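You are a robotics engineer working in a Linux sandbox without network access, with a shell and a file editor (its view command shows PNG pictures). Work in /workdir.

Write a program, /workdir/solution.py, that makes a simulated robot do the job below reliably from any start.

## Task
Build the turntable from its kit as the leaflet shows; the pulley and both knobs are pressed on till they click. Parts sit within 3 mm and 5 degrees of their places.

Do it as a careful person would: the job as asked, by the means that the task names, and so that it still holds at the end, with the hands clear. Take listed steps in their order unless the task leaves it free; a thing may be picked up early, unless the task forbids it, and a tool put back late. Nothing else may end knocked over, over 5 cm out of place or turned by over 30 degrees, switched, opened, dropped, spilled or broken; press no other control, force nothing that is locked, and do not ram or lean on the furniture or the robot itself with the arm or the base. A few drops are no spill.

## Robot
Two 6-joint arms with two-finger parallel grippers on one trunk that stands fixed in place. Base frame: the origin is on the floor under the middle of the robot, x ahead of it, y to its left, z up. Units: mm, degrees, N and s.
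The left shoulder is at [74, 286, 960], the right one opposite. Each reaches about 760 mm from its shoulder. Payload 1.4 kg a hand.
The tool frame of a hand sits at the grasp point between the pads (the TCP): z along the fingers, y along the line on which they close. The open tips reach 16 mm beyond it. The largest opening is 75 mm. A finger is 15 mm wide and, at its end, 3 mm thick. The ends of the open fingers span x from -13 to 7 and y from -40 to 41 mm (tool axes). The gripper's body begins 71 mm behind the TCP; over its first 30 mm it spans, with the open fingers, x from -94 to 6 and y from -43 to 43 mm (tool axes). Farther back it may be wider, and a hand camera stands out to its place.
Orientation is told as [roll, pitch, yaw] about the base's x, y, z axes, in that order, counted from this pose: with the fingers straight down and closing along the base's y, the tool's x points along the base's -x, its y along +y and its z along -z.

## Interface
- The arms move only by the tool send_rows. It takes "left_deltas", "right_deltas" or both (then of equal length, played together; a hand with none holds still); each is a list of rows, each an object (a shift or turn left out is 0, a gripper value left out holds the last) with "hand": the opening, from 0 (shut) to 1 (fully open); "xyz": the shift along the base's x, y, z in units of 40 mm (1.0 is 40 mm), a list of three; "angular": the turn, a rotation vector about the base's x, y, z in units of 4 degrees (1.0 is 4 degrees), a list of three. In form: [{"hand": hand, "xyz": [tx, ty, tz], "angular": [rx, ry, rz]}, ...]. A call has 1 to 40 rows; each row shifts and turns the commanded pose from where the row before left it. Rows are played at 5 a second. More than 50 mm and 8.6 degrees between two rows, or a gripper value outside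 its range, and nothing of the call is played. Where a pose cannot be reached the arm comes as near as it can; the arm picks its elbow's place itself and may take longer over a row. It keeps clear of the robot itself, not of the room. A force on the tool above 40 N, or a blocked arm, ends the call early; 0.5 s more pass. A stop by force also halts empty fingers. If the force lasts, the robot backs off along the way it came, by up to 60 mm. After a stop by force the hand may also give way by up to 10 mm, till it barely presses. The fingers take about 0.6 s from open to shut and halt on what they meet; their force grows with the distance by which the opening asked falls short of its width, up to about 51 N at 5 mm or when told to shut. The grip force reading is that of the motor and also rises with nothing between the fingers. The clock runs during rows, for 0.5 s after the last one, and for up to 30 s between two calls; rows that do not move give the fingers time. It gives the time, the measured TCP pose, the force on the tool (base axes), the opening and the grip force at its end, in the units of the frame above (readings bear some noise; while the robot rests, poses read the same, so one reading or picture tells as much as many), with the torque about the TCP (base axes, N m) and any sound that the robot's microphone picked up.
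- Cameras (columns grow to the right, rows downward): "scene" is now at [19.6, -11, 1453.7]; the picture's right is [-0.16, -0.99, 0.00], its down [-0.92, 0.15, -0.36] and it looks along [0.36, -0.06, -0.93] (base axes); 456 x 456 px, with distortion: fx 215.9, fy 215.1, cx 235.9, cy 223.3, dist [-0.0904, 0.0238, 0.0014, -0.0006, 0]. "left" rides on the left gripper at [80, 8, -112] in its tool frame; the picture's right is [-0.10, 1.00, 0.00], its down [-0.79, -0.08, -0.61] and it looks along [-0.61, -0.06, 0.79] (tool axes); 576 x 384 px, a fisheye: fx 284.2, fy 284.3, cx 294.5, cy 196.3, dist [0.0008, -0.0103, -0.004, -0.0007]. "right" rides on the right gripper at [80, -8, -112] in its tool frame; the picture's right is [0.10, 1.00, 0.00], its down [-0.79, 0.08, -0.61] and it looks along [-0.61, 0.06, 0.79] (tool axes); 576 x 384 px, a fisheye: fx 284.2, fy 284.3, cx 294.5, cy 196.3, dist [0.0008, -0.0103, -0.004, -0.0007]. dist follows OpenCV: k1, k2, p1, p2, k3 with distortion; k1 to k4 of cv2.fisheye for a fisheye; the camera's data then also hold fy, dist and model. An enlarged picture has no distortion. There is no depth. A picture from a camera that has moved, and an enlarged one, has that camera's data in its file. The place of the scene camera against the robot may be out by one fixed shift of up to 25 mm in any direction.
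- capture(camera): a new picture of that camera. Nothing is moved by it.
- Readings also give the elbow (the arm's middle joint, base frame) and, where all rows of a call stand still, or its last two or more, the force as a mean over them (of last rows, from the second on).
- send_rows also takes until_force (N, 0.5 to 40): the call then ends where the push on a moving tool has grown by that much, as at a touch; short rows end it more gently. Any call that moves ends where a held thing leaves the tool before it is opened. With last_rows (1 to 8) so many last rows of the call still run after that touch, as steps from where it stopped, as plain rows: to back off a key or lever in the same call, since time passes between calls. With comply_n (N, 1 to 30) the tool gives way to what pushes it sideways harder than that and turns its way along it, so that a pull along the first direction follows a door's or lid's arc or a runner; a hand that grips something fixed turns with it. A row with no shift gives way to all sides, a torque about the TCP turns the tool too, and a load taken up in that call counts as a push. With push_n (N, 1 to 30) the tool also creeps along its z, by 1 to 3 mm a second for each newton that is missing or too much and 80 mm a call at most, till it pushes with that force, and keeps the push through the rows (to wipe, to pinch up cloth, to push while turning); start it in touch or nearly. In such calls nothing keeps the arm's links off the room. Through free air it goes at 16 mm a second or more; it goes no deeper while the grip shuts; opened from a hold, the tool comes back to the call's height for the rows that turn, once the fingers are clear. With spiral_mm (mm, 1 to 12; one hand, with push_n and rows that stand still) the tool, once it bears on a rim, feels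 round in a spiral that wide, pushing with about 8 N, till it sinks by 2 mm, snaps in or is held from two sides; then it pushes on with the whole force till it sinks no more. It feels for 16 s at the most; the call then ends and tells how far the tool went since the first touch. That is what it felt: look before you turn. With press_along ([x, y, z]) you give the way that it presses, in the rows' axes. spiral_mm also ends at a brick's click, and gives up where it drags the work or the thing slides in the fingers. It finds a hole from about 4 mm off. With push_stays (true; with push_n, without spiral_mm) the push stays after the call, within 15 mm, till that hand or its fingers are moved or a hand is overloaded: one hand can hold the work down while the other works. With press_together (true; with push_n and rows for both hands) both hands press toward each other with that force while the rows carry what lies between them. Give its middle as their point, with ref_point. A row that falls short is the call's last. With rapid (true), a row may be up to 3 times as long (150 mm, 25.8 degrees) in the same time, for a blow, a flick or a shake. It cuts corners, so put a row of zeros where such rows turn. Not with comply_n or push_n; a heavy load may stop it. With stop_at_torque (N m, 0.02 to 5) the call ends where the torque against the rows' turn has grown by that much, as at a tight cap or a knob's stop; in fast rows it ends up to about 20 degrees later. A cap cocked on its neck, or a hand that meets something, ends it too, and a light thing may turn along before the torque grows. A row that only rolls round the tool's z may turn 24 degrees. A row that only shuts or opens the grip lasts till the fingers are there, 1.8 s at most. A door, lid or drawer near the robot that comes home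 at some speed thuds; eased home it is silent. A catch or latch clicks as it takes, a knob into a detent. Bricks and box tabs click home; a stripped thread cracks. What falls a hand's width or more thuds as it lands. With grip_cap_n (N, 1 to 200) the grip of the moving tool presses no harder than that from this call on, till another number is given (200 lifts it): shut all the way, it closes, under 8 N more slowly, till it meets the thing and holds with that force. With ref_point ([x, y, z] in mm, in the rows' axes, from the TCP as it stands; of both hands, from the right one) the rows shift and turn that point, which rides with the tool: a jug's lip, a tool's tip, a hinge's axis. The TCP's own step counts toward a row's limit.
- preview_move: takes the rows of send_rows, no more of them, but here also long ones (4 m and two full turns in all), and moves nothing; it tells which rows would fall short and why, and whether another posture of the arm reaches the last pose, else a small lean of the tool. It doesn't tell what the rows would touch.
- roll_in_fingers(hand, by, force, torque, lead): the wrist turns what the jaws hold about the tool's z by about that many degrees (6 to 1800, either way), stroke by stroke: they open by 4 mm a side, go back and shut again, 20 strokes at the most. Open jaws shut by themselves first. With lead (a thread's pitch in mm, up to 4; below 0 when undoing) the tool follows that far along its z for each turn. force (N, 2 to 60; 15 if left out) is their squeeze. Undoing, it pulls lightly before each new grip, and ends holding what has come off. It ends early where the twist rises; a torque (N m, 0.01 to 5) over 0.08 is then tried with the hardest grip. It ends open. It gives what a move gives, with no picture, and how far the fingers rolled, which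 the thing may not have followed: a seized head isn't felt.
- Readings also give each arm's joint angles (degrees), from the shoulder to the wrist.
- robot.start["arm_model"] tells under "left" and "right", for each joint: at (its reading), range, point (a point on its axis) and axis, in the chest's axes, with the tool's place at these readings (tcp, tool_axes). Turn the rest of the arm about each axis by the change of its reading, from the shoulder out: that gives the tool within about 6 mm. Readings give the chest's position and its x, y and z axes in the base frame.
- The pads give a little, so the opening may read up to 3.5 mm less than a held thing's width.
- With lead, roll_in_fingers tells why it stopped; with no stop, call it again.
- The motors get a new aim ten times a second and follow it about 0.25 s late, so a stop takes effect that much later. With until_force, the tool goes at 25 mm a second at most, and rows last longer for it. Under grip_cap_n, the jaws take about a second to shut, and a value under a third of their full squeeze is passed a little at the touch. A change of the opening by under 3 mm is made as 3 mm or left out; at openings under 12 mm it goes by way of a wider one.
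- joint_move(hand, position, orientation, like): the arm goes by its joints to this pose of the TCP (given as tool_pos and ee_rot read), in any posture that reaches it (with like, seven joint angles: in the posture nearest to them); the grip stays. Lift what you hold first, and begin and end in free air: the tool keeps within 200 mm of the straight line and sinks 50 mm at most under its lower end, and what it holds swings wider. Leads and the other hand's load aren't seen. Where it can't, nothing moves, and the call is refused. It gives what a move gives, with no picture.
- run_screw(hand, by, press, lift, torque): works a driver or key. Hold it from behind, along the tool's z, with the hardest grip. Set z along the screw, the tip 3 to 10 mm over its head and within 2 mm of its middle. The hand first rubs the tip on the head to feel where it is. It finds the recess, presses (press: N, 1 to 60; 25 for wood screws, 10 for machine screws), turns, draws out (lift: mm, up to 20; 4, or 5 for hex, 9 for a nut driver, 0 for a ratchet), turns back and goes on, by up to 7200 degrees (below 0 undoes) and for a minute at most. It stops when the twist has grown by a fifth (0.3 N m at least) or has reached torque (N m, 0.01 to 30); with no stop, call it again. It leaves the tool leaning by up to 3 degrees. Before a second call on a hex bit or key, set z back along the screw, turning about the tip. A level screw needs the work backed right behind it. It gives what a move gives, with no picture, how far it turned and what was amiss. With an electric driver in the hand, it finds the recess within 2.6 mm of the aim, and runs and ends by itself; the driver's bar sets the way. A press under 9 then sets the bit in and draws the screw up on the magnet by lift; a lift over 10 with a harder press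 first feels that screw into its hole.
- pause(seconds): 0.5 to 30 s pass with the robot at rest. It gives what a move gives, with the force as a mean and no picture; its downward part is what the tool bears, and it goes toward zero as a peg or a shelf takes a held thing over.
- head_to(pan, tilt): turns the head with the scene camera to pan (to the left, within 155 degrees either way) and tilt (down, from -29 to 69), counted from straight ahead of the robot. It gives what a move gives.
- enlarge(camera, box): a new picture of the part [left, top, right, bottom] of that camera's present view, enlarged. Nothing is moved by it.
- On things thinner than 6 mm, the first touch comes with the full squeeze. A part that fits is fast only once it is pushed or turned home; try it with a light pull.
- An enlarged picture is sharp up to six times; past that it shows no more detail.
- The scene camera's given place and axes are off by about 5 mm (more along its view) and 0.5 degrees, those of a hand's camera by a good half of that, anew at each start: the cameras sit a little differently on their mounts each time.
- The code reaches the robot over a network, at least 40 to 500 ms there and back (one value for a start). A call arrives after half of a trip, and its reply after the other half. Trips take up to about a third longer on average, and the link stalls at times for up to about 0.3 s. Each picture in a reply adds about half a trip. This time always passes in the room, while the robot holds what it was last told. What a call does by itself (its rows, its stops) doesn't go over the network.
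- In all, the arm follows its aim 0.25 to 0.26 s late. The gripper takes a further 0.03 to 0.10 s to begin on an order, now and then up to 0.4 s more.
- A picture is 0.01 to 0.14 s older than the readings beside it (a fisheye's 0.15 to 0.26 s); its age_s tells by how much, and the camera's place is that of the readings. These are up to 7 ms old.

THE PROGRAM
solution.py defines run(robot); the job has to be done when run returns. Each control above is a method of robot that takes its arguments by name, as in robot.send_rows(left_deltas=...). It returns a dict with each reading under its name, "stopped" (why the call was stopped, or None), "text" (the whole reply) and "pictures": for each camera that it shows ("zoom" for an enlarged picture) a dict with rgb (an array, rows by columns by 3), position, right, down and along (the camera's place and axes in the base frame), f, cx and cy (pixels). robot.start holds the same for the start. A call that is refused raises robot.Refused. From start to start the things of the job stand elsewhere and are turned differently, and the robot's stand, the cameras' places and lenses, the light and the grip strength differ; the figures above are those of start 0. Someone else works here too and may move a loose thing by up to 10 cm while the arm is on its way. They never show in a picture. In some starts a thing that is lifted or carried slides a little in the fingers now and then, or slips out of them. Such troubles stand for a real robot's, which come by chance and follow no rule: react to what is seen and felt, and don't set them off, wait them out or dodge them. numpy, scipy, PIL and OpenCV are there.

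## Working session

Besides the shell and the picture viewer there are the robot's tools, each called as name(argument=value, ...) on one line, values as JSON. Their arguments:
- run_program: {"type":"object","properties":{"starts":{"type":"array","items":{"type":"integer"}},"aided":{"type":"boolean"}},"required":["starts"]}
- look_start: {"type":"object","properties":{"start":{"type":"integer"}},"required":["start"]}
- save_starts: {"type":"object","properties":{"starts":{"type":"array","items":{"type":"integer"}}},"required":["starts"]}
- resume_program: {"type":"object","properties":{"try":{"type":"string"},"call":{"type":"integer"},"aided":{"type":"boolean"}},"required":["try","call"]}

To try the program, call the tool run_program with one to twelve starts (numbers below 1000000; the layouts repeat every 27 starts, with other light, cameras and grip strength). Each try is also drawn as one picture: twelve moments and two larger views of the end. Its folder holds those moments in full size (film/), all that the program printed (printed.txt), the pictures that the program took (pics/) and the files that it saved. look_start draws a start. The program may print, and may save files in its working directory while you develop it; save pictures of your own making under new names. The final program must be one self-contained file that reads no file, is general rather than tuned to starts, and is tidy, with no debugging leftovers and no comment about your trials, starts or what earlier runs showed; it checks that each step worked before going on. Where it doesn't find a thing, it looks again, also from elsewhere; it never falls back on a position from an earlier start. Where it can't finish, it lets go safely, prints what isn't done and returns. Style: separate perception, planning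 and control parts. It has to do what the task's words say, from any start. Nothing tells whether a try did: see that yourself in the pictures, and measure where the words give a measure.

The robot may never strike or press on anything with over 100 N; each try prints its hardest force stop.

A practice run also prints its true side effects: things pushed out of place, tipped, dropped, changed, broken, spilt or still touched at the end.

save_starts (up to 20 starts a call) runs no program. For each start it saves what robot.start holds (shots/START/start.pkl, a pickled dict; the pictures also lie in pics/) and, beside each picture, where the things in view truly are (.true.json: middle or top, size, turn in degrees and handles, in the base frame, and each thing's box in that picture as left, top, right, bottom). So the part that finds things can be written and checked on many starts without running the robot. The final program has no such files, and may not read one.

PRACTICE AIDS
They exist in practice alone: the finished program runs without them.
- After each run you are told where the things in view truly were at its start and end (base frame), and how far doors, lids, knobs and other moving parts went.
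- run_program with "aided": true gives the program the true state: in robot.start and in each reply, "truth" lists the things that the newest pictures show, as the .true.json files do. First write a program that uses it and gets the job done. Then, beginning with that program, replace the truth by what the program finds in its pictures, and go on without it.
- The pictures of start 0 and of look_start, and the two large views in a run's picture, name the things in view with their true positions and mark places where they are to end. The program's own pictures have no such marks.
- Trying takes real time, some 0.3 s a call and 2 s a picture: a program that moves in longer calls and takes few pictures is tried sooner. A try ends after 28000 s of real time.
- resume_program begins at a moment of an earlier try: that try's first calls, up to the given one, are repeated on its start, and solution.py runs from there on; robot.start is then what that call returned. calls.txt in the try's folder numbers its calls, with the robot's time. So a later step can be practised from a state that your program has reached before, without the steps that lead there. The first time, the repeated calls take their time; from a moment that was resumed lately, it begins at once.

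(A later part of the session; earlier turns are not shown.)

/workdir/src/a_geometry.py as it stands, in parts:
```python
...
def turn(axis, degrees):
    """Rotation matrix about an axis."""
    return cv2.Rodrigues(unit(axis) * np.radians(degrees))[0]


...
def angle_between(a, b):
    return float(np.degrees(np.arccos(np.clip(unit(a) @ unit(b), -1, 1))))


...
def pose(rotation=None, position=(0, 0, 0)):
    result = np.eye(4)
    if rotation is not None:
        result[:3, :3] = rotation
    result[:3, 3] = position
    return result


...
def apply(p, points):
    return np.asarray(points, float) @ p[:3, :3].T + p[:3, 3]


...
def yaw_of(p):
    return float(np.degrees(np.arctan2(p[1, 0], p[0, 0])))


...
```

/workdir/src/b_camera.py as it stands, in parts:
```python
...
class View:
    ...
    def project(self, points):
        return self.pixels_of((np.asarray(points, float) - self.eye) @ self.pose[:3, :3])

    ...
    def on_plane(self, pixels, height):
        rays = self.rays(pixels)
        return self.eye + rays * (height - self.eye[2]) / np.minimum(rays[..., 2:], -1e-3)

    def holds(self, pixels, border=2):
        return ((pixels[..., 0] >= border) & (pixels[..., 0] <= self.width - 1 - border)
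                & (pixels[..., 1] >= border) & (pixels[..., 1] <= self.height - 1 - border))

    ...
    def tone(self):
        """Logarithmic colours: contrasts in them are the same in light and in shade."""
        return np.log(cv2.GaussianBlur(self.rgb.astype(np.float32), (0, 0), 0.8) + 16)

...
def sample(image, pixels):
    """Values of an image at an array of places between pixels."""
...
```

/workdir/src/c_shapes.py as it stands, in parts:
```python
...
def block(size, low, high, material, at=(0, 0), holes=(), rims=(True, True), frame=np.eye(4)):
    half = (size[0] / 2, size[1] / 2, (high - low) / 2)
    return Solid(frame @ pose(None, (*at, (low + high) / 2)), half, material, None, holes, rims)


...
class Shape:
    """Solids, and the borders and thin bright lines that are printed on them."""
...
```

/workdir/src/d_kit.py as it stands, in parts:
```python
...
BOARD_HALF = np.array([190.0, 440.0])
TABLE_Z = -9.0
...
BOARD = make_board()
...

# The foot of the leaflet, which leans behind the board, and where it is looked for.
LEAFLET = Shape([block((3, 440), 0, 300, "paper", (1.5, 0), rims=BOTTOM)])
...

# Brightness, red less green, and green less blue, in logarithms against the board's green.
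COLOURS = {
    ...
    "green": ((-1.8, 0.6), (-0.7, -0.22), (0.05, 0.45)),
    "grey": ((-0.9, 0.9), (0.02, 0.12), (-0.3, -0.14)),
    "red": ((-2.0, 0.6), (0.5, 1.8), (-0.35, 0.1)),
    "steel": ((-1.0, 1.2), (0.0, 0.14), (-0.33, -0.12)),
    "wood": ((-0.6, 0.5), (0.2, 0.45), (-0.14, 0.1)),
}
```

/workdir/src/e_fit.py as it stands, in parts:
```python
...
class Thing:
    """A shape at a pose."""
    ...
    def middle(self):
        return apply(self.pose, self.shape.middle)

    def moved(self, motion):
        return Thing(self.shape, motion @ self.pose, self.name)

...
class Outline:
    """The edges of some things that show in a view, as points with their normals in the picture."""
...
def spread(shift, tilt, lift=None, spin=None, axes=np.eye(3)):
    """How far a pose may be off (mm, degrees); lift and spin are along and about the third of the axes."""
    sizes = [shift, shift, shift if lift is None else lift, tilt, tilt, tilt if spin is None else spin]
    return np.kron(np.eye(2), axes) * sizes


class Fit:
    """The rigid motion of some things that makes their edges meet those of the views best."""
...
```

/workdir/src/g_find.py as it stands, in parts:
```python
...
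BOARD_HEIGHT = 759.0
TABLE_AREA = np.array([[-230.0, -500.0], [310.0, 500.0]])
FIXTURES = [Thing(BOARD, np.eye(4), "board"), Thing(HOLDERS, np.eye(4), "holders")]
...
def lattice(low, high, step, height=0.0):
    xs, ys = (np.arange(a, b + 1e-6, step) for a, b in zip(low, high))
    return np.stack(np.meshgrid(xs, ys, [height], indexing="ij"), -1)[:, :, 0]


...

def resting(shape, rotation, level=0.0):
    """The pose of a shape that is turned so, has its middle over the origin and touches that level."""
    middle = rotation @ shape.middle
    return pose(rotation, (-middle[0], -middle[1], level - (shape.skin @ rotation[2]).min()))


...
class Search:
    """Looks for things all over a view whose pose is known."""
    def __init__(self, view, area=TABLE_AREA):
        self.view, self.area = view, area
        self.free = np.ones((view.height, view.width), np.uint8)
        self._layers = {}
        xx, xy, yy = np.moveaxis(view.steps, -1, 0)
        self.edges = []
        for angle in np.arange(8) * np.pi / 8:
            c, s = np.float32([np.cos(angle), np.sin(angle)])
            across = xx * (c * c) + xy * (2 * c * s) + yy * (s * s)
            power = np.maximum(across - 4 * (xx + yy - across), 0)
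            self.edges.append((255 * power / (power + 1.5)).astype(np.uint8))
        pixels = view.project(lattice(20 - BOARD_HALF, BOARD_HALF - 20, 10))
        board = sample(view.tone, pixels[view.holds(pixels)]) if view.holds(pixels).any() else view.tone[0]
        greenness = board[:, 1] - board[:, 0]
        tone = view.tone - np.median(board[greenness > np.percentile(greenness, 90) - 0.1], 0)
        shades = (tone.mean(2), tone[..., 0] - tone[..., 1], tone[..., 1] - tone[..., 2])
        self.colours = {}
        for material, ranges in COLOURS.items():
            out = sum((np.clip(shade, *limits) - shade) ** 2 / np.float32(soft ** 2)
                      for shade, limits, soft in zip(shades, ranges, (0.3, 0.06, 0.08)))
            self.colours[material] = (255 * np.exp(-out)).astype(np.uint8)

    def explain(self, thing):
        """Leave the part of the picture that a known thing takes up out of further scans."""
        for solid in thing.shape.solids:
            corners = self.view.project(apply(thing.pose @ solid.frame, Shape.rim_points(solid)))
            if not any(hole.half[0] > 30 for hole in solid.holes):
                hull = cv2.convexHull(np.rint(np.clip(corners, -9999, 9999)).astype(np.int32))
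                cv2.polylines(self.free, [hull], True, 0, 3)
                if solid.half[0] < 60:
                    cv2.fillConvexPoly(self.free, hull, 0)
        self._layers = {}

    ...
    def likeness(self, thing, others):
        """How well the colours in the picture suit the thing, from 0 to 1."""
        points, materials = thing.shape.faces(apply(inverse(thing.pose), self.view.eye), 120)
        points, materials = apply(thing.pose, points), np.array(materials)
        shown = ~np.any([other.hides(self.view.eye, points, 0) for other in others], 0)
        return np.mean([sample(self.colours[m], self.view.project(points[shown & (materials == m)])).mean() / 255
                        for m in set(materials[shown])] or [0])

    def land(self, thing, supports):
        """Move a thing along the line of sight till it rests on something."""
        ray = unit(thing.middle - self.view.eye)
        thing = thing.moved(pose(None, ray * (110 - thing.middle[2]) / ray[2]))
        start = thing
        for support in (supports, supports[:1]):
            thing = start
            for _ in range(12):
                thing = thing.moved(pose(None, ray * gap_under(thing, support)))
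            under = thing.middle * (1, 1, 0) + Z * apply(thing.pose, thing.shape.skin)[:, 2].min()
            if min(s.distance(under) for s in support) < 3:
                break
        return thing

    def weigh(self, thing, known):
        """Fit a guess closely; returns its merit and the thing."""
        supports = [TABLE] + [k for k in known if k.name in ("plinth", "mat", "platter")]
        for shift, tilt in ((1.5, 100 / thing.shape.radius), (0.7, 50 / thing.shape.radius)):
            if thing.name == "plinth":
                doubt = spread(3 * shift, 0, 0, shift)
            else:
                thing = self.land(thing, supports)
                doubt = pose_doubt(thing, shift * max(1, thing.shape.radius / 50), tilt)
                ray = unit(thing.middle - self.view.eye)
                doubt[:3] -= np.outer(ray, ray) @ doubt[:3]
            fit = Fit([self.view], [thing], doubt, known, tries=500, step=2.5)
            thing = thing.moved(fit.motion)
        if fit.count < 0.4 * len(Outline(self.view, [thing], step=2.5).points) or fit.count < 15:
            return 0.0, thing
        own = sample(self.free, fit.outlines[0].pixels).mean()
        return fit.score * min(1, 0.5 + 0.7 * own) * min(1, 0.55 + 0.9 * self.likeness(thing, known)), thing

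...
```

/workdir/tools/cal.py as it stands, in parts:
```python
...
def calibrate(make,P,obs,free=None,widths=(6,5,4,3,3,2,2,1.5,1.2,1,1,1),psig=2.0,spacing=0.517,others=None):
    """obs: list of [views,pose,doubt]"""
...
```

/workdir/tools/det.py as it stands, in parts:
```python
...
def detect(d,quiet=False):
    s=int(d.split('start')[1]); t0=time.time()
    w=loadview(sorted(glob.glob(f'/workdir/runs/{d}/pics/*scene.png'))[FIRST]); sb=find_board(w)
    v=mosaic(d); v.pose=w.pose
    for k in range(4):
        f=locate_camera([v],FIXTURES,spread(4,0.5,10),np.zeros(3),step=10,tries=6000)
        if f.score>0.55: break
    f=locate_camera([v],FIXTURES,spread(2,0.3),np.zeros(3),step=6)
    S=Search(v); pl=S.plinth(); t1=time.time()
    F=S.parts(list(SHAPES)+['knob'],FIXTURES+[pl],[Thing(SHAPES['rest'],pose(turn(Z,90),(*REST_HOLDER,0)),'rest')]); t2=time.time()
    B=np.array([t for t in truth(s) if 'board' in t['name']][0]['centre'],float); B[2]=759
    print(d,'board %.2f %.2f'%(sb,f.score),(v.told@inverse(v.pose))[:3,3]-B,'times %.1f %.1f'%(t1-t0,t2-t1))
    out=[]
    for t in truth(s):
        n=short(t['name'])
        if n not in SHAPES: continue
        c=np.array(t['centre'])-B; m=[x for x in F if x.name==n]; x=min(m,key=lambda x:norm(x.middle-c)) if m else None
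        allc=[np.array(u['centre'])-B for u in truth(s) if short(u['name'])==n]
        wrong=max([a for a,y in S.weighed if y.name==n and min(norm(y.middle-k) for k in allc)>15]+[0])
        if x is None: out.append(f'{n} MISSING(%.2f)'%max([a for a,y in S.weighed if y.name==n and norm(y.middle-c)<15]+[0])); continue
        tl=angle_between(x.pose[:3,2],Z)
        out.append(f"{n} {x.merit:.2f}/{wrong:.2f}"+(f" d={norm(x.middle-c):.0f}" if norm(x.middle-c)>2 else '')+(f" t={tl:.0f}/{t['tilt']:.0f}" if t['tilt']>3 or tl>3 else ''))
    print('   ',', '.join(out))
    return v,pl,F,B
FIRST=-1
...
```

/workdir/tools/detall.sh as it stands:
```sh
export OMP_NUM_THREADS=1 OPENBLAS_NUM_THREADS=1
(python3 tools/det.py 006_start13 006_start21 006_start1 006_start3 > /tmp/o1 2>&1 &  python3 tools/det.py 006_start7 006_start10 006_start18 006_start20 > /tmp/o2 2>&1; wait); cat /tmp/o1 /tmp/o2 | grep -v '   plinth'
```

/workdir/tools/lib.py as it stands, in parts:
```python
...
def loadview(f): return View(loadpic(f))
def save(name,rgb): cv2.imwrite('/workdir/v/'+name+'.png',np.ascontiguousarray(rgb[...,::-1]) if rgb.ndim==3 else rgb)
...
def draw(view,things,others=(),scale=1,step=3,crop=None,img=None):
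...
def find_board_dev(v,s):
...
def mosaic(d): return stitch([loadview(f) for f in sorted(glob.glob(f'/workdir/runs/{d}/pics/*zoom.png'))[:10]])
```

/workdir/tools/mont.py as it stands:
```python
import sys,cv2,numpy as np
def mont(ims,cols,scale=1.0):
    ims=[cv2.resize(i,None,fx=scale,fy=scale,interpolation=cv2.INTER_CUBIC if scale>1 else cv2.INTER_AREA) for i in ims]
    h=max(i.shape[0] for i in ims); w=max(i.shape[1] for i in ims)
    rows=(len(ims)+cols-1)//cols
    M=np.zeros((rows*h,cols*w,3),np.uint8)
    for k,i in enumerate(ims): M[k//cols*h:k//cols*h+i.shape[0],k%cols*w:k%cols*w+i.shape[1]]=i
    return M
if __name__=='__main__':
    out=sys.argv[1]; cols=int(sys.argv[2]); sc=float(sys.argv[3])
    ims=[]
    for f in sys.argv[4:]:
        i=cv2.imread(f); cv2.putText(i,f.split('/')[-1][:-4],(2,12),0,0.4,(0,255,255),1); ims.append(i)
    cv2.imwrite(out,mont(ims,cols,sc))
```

View /workdir/v/m.png

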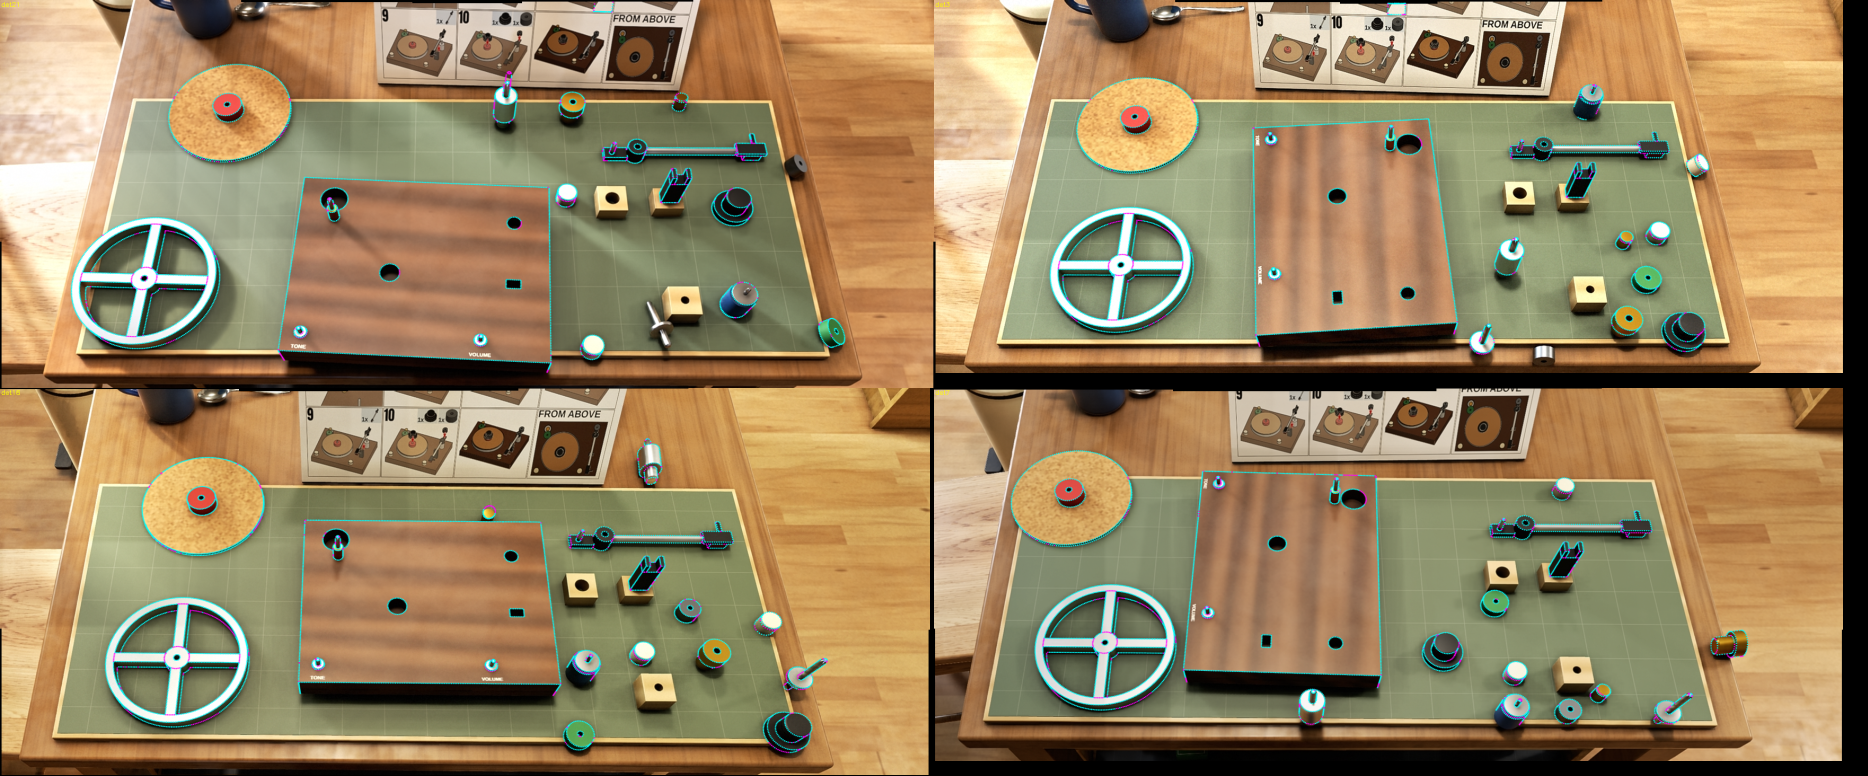

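```bash
cd /workdir && cat > /tmp/a.py <<'E'
import sys; sys.path.insert(0,'tools')
from cal import *
ims=[];obs=[]
def make(w,h,lean): return Shape([block((0.1,w),0,h,'paper',frame=pose(turn(Y,lean)))])
for s in (13,21,7,10,1,3,18,20):
    v=mosaic(f'006_start{s}'); B,pl,base,f=find_board_dev(v,s)
    w=loadview(sorted(glob.glob(f'/workdir/runs/006_start{s}/pics/*scene.png'))[-1]); w.pose=v.pose
    if s==13:
        print(v.on_plane([[706,167],[1291,165]],-7))
        c=np.rint(w.project(BOARD.middle))-150
    th=Thing(make(440,300,22),pose(None,(215,-55,-7)))
    f=Fit([v],[th],spread(15,0,0,2),step=6,tries=6000); th=th.moved(f.motion); print(s,th.pose[:3,3],yaw_of(th.pose),f.score)
    obs.append([[v,w],th.pose,spread(15,0,0,2)])
P=calibrate(make,dict(w=440,h=300,lean=22),obs,widths=(30,30,20,20,10,6,4,3,2,2),psig=20)
for (v,w),T,_ in obs: print(T[:3,3],yaw_of(T)); ims.append(draw(w,[Thing(make(**P),T)],scale=2,crop=100))
save('m',mont(ims,4))
E
python3 /tmp/a.py
```

```text
[[ 205.27  117.18   -7.  ]
 [ 207.89 -303.85   -7.  ]]
13 [195.02 -78.12  -7.  ] 0.014967320784786988 0.6916533300074315
21 [195.65 -75.4   -7.  ] -0.0006227273256245939 0.624885222767745
7 [227.57 -64.72  -7.  ] 1.2398043532171699 0.7996159400961707
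10 [195.57 -71.41  -7.  ] -0.0060001761418162205 0.7038696399915159
1 [216.96 -81.04  -7.  ] 2.4804956349075336 0.7315081803696052
3 [195.86 -77.57  -7.  ] -0.030187718318795586 0.7287363641799536
18 [195.78 -69.78  -7.  ] 0.029693389591039572 0.7243591536734993
20 [195.41 -71.3   -7.  ] -0.013859036503978382 0.7261123161651046
w=426.02(±0.1)  h=306.09  lean=28.37(±0.1)
[199.36 -90.78  -7.  ] 1.2097361954381691
[195.68 -90.9   -7.  ] -0.010414889921717352
[227.27 -57.2   -7.  ] 1.2715280083682208
[195.61 -62.06  -7.  ] 0.016720828613689086
[214.45 -72.78  -7.  ] 3.3479064621876096
[204.49 -64.52  -7.  ] -2.709421100833719
[195.85 -61.43  -7.  ] 0.04304043675612663
[198.82 -58.55  -7.  ] -1.1730586539827914
```

View /workdir/v/m.png

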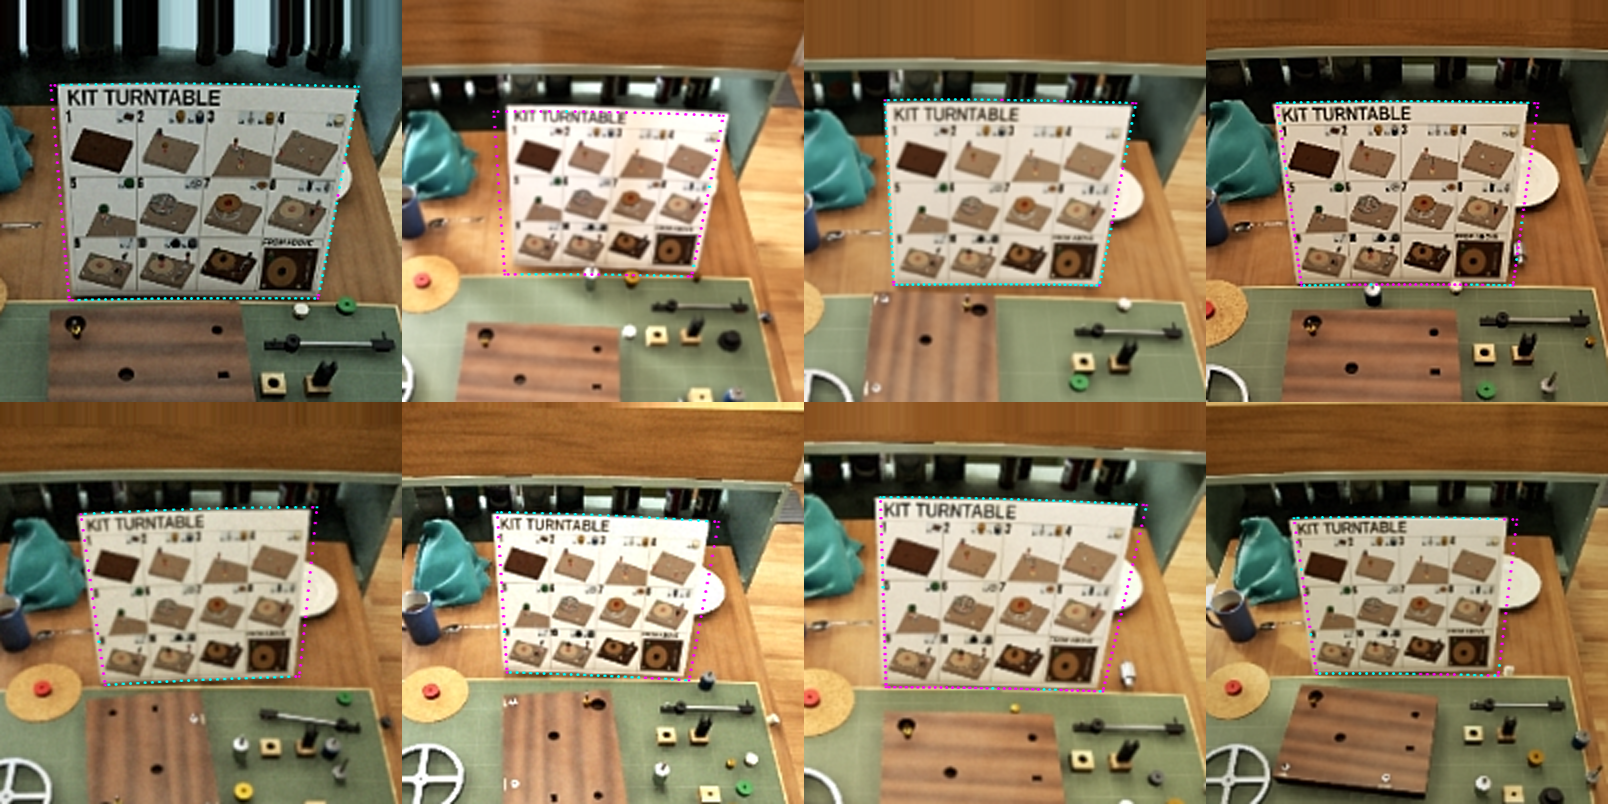

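```bash
cd /workdir && python3 - <<'E'
p='src/d_kit.py'; s=open(p).read()
a=s.index('# The foot of the leaflet'); b=s.index('# Brightness')
s=s[:a]+'''LEAFLET_LEAN = pose(turn(Y, 25))
LEAFLET = Shape([block((4, 424), 0, 300, "paper", (2, 0), frame=LEAFLET_LEAN)])

'''+s[b:]
open(p,'w').write(s)
p='src/g_find.py'; s=open(p).read()
s=s.replace('''def resting(''','''def find_leaflet(view):
    """The leaflet that leans behind the board, by its white margin against the wood."""
    warmth = np.ascontiguousarray(view.tone[..., 0] - view.tone[..., 2])
    margins = []
    for half, low in ((207, 4), (214, -6)):
        points = [(0, side * half, z) for side in (-1, 1) for z in range(10, 80, 10)]
        margins.append(apply(LEAFLET_LEAN, points + [(0, y, low) for y in range(-200, 201, 25)]))
    feet = lattice((BOARD_HALF[0], -250), (280, 250), 3, TABLE_Z + 2).reshape(-1, 3)
    best = (-np.inf, None)
    for yaw in np.arange(-7.5, 8, 1.5):
        inside, outside = (sample(warmth, view.project(feet[:, None] + m @ turn(Z, -yaw))) for m in margins)
        merit = np.clip(outside - inside, -0.3, 0.3).mean(1) - inside.mean(1)
        if merit.max() > best[0]:
            best = (merit.max(), pose(turn(Z, yaw), feet[merit.argmax()]))
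    return Thing(LEAFLET, best[1], "leaflet")


def resting(''')
s=s.replace('''                if solid.half[0] < 60:
''','''                if solid.material not in ("wood", "cork"):
''')
s=s.replace('''        if fit.count < 0.4 * len(Outline(self.view, [thing], step=2.5).points) or fit.count < 15:
            return 0.0, thing
''','''        in_view = self.view.holds(self.view.project(apply(thing.pose, thing.shape.skin))).mean()
        if in_view * fit.count < max(15, 0.4 * len(Outline(self.view, [thing], step=2.5).points)):
            return 0.0, thing
''')
s=s.replace('''        return fit.score * min(1, 0.5 + 0.7 * own) * min(1, 0.55 + 0.9 * self.likeness(thing, known)), thing''','''        usual = 0.92 + 0.08 * thing.pose[2, 2]
        return fit.score * usual * min(1, 0.5 + 0.7 * own) * min(1, 0.55 + 0.9 * self.likeness(thing, known)), thing''')
open(p,'w').write(s)
p='tools/det.py'; s=open(p).read()
s=s.replace("t1=time.time()\n","lf=find_leaflet(v); t1=time.time()\n").replace("FIXTURES+[pl],[Thing","FIXTURES+[lf,pl],[Thing").replace("return v,pl,F,B","return v,pl,F+[lf],B")
open(p,'w').write(s)
E
sh tools/detall.sh; python3 tools/mont.py v/m.png 2 0.53 v/det21.png v/det3.png v/det13.png v/det20.png
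```

```text
006_start13 board 0.42 0.66 [ 8.94 -5.9  -2.44] times 3.0 23.8
    bearing 0.49/0.34, spindle 0.53/0.67 t=105/104, platter 0.83/0.11, mat 0.83/0.18 d=3 t=6/6, weight 0.82/0.10, motor 0.66/0.46 t=89/90, idler 0.86/0.47, pillar 0.80/0.41, rest 0.68/0.21, tone arm 0.73/0.26, ring 0.83/0.55, pulley 0.72/0.25, knob 0.77/0.65, knob 0.75/0.65
006_start21 board 0.29 0.59 [  5.47 -11.17  -8.83] times 2.8 27.3
    bearing 0.74/0.29, spindle 0.54/0.46 t=101/104, platter 0.77/0.08, mat 0.82/0.14, weight 0.73/0.40, motor 0.62/0.46 d=9 t=180/0, idler 0.82/0.49 t=31/30, pillar 0.62/0.42, rest 0.63/0.41, tone arm 0.67/0.26, ring 0.68/0.56 t=28/29, knob 0.68/0.37, knob 0.75/0.37
006_start1 board 0.36 0.64 [ -7.63  -0.36 -12.  ] times 2.8 14.3
    bearing 0.82/0.33, spindle 0.66/0.54, platter 0.78/0.07, mat 0.84/0.10, weight 0.69/0.21, motor 0.67/0.39, idler 0.76/0.39, pillar 0.69/0.44, rest 0.65/0.16, tone arm 0.65/0.22, ring 0.75/0.49 t=26/26, pulley 0.61/0.40 t=6/0, knob 0.73/0.41, knob 0.75/0.41
006_start3 board 0.36 0.64 [  3.5    1.89 -11.01] times 2.6 11.7
    bearing 0.85/0.30, spindle 0.72/0.50, platter 0.81/0.08, mat 0.87/0.10, weight 0.73/0.16, motor 0.68/0.38, idler 0.86/0.43, pillar 0.73/0.43, rest 0.70/0.33, tone arm 0.72/0.31, ring 0.63/0.60 t=89/90, pulley 0.67/0.32, knob 0.75/0.55 t=31/32, knob 0.75/0.55
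006_start7 board 0.35 0.59 [13.25  8.85 -4.16] times 3.3 11.1
    bearing 0.62/0.31 d=3 t=76/77, spindle 0.67/0.62 d=4, platter 0.77/0.10 d=2, mat 0.84/0.12 d=2, weight 0.70/0.14, motor 0.73/0.45 d=2, idler 0.84/0.31 d=2, pillar 0.71/0.52, rest 0.66/0.23 d=3, tone arm 0.70/0.29 d=2, ring 0.83/0.62 d=3, pulley 0.65/0.30 d=2 t=6/0, knob 0.63/0.52 d=2, knob 0.74/0.52 d=3
006_start10 board 0.38 0.65 [ -0.54   3.51 -10.02] times 3.7 12.4
    bearing 0.84/0.32, spindle 0.68/0.34, platter 0.86/0.08, mat 0.88/0.10, weight 0.73/0.19, motor 0.70/0.40, idler 0.82/0.41, pillar 0.69/0.39 t=90/90, rest 0.73/0.16, tone arm 0.69/0.25, ring 0.80/0.51, pulley 0.63/0.29 t=10/0, knob 0.78/0.61, knob 0.67/0.61
006_start18 board 0.32 0.64 [ 6.77  6.15 -8.74] times 2.8 16.1
    bearing 0.76/0.32, spindle 0.65/0.39 d=12, platter 0.79/0.09, mat 0.84/0.11, weight 0.69/0.43, motor 0.68/0.30, idler 0.81/0.44, pillar 0.65/0.49 t=89/90, rest 0.64/0.43, tone arm 0.71/0.32, ring 0.65/0.57, knob 0.71/0.55, knob 0.76/0.55
006_start20 board 0.37 0.64 [ -4.94  -7.44 -14.95] times 3.0 13.4
    bearing 0.83/0.39, spindle 0.67/0.65, platter 0.82/0.08 d=3, mat 0.86/0.05, weight 0.70/0.16, motor 0.66/0.44, idler 0.81/0.44 t=24/23, pillar 0.77/0.41, rest 0.73/0.44, tone arm 0.69/0.32, ring 0.49/0.51 d=1032 t=104/37, pulley 0.58/0.43 t=86/88, knob 0.79/0.71 d=2 t=21/31, knob 0.75/0.71 t=29/31
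```

View /workdir/v/m.png

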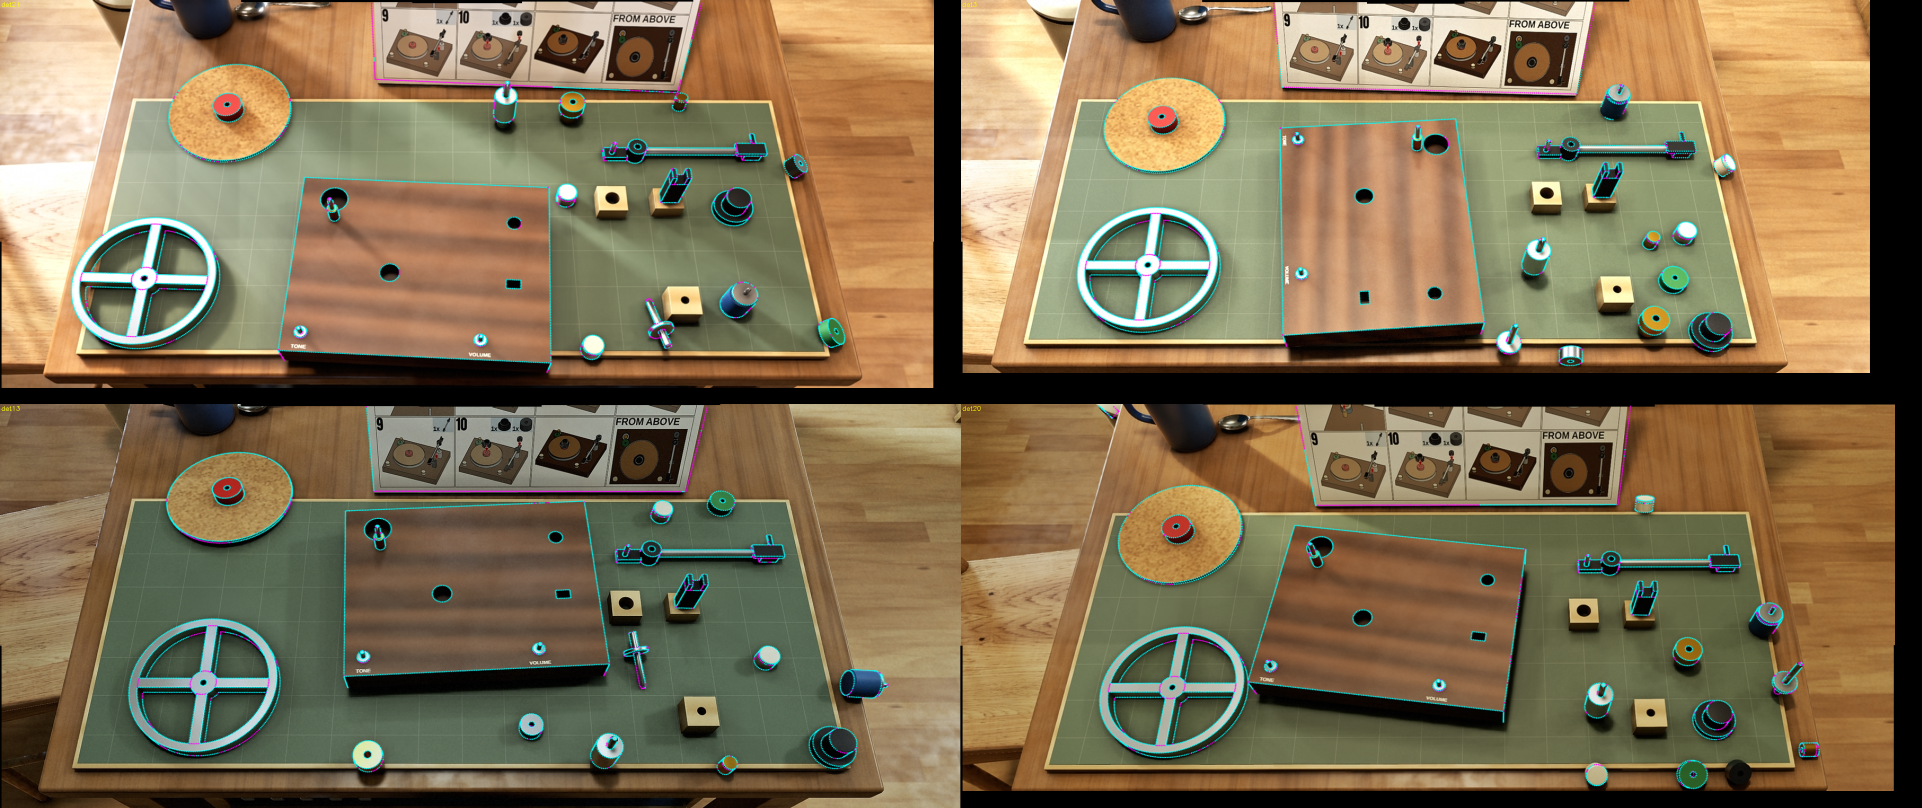

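```bash
cd /workdir && python3 - <<'E'
p='src/d_kit.py'; s=open(p).read()
s=s.replace('"grey": ((-0.9, 0.9), (0.02, 0.12), (-0.3, -0.14))','"grey": ((-1.8, 1.0), (0.02, 0.14), (-0.32, -0.12))')
s=s.replace('''    "wood": ((-0.6, 0.5), (0.2, 0.45), (-0.14, 0.1)),
}
''','''    "wood": ((-0.6, 0.5), (0.2, 0.45), (-0.14, 0.1)),
    "gleaming brass": ((0.45, 1.4), (0.03, 0.25), (-0.05, 0.6)),
}
MIRRORING = ("steel", "grey", "brass")
''')
open(p,'w').write(s)
p='src/g_find.py'; s=open(p).read()
s=s.replace('''            self.colours[material] = (255 * np.exp(-out)).astype(np.uint8)
''','''            self.colours[material] = (255 * np.exp(-out)).astype(np.uint8)
        self.colours["brass"] = np.maximum(self.colours["brass"], self.colours["gleaming brass"])
''')
a=s.index('        return np.mean([sample(self.colours[m]'); b=s.index('    def land')
s=s[:a]+'''        shares = [sample(self.colours[m], self.view.project(points[shown & (materials == m)])).mean()
                  / (130 if m in MIRRORING else 200) for m in set(materials[shown])]
        return np.minimum(shares or [0], 1).mean()

'''+s[b:]
s=s.replace("min(1, 0.55 + 0.9 * self.likeness(thing, known))","(0.45 + 0.55 * self.likeness(thing, known))")
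s=s.replace("TABLE_AREA = np.array([[-230.0, -500.0], [310.0, 500.0]])","TABLE_AREA = np.array([[-230.0, -495.0], [310.0, 495.0]])")
s=s.replace('''        if in_view * fit.count <''','''        on_table = np.all((thing.middle[:2] > TABLE_AREA[0]) & (thing.middle[:2] < TABLE_AREA[1]))
        if on_table * in_view * fit.count <''')
open(p,'w').write(s)
E
sh tools/detall.sh | grep -v board; git add -A src tools layouts; git commit -qm det
```

```text
    bearing 0.83/0.23, spindle 0.52/0.66 t=105/104, platter 0.83/0.07, mat 0.83/0.10 d=3 t=6/6, weight 0.82/0.16, motor 0.66/0.35 t=89/90, idler 0.86/0.37, pillar 0.79/0.40, rest 0.68/0.20, tone arm 0.61/0.28, ring 0.83/0.53, pulley 0.72/0.34, knob 0.77/0.56, knob 0.74/0.56
    bearing 0.74/0.24, spindle 0.54/0.46 t=101/104, platter 0.77/0.10, mat 0.82/0.08, weight 0.73/0.16, motor 0.61/0.34, idler 0.82/0.50 t=31/30, pillar 0.60/0.41, rest 0.63/0.16, tone arm 0.62/0.20, ring 0.76/0.56 t=28/29, knob 0.68/0.44, knob 0.75/0.44
Traceback (most recent call last):
  File "/workdir/tools/det.py", line 30, in <module>
    v,pl,F,B=detect(d); save('det'+d.split('start')[1],draw(v,[pl]+F,FIXTURES))
             ~~~~~~^^^
  File "/workdir/tools/det.py", line 12, in detect
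    F=S.parts(list(SHAPES)+['knob'],FIXTURES+[lf,pl],[Thing(SHAPES['rest'],pose(turn(Z,90),(*REST_HOLDER,0)),'rest')]); t2=time.time()
  File "/workdir/src/g_find.py", line 262, in parts
    weighed = [self.weigh(guess, known) for guess in guesses]
               ~~~~~~~~~~^^^^^^^^^^^^^^
  File "/workdir/src/g_find.py", line 232, in weigh
    supports = [TABLE] + [k for k in known if k.name in ("plinth", "mat", "platter")]
                                              ^^^^^^
AttributeError: 'NoneType' object has no attribute 'name'
    bearing 0.62/0.40 d=3 t=76/77, spindle 0.67/0.67 d=4, platter 0.77/0.08 d=2, mat 0.84/0.08 d=2, weight 0.70/0.16, motor 0.73/0.34 d=2, idler 0.84/0.23 d=2, pillar 0.69/0.51, rest 0.66/0.16 d=3, tone arm 0.70/0.26 d=2, ring 0.83/0.55 d=3, pulley 0.66/0.38 d=3 t=3/0, knob 0.74/0.62 d=305, knob 0.74/0.62 d=2
    bearing 0.84/0.26, spindle 0.68/0.34, platter 0.86/0.07, mat 0.88/0.07, weight 0.73/0.11, motor 0.71/0.32, idler 0.82/0.34, pillar 0.69/0.38 t=90/90, rest 0.73/0.16, tone arm 0.58/0.26, ring 0.80/0.51, pulley 0.63/0.31 t=9/0, knob 0.78/0.61, knob 0.66/0.61
    bearing 0.76/0.26, spindle 0.65/0.39 d=12, platter 0.79/0.09, mat 0.83/0.09, weight 0.69/0.15, motor 0.68/0.24, idler 0.81/0.36, pillar 0.65/0.47 t=89/90, rest 0.64/0.32, tone arm 0.71/0.25, ring 0.65/0.57, knob 0.71/0.53, knob 0.76/0.53
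    bearing 0.83/0.32, spindle 0.67/0.65, platter 0.82/0.09 d=3, mat 0.86/0.00, weight 0.70/0.11, motor 0.66/0.33, idler 0.81/0.36 t=24/23, pillar 0.75/0.40, rest 0.73/0.35, tone arm 0.57/0.31, ring 0.67/0.67 d=182 t=28/37, pulley 0.58/0.49 t=86/88, knob 0.80/0.45 d=2 t=21/31, knob 0.75/0.45 t=29/31bash: git: command not found
bash: git: command not found
```

```bash
cd /workdir && python3 - <<'E'
p='src/g_find.py'; s=open(p).read()
a=s.index('        shares = [sample(self.colours[m]'); b=s.index('    def land')
s=s[:a]+'''        kinds, counts = np.unique(materials[shown], return_counts=True)
        shares = [sample(self.colours[kind], self.view.project(points[shown & (materials == kind)])).mean()
                  / (130 if kind in MIRRORING else 200) for kind in kinds]
        return np.minimum(shares, 1) @ np.sqrt(counts) / max(np.sqrt(counts).sum(), 1)

'''+s[b:]
open(p,'w').write(s)
E
cat > /tmp/a.py <<'E'
import sys; sys.path.insert(0,'tools')
import det; from det import *
import lib
ims=[]
for d,n in (('006_start7','knob'),('006_start20','ring'),('006_start1','ring')):
    old=Search.parts
    def parts(self,*a): global S; S=self; return old(self,*a)
    Search.parts=parts
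    v,pl,F,B=detect(d); Search.parts=old
    for m,t in sorted([x for x in S.weighed if x[1].name==n],key=lambda x:-x[0])[:6]:
        im=draw(v,[t],scale=3,crop=45); cv2.putText(im,'%.2f %.2f %d %s'%(m,S.likeness(t,FIXTURES),angle_between(t.pose[:3,2],Z),t in F),(0,20),0,.6,(255,255,0),2); ims.append(im)
save('m',mont(ims,6))
E
python3 /tmp/a.py | grep plinth
```

```text
   plinth 0.7
   plinth 0.79
   plinth 0.35Traceback (most recent call last):
  File "/tmp/a.py", line 9, in <module>
    v,pl,F,B=detect(d); Search.parts=old
             ~~~~~~^^^
  File "/workdir/tools/det.py", line 12, in detect
    F=S.parts(list(SHAPES)+['knob'],FIXTURES+[lf,pl],[Thing(SHAPES['rest'],pose(turn(Z,90),(*REST_HOLDER,0)),'rest')]); t2=time.time()
  File "/tmp/a.py", line 7, in parts
    def parts(self,*a): global S; S=self; return old(self,*a)
                                                 ~~~^^^^^^^^^
  File "/workdir/src/g_find.py", line 263, in parts
    weighed = [self.weigh(guess, known) for guess in guesses]
               ~~~~~~~~~~^^^^^^^^^^^^^^
  File "/workdir/src/g_find.py", line 233, in weigh
    supports = [TABLE] + [k for k in known if k.name in ("plinth", "mat", "platter")]
                                              ^^^^^^
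AttributeError: 'NoneType' object has no attribute 'name'
```

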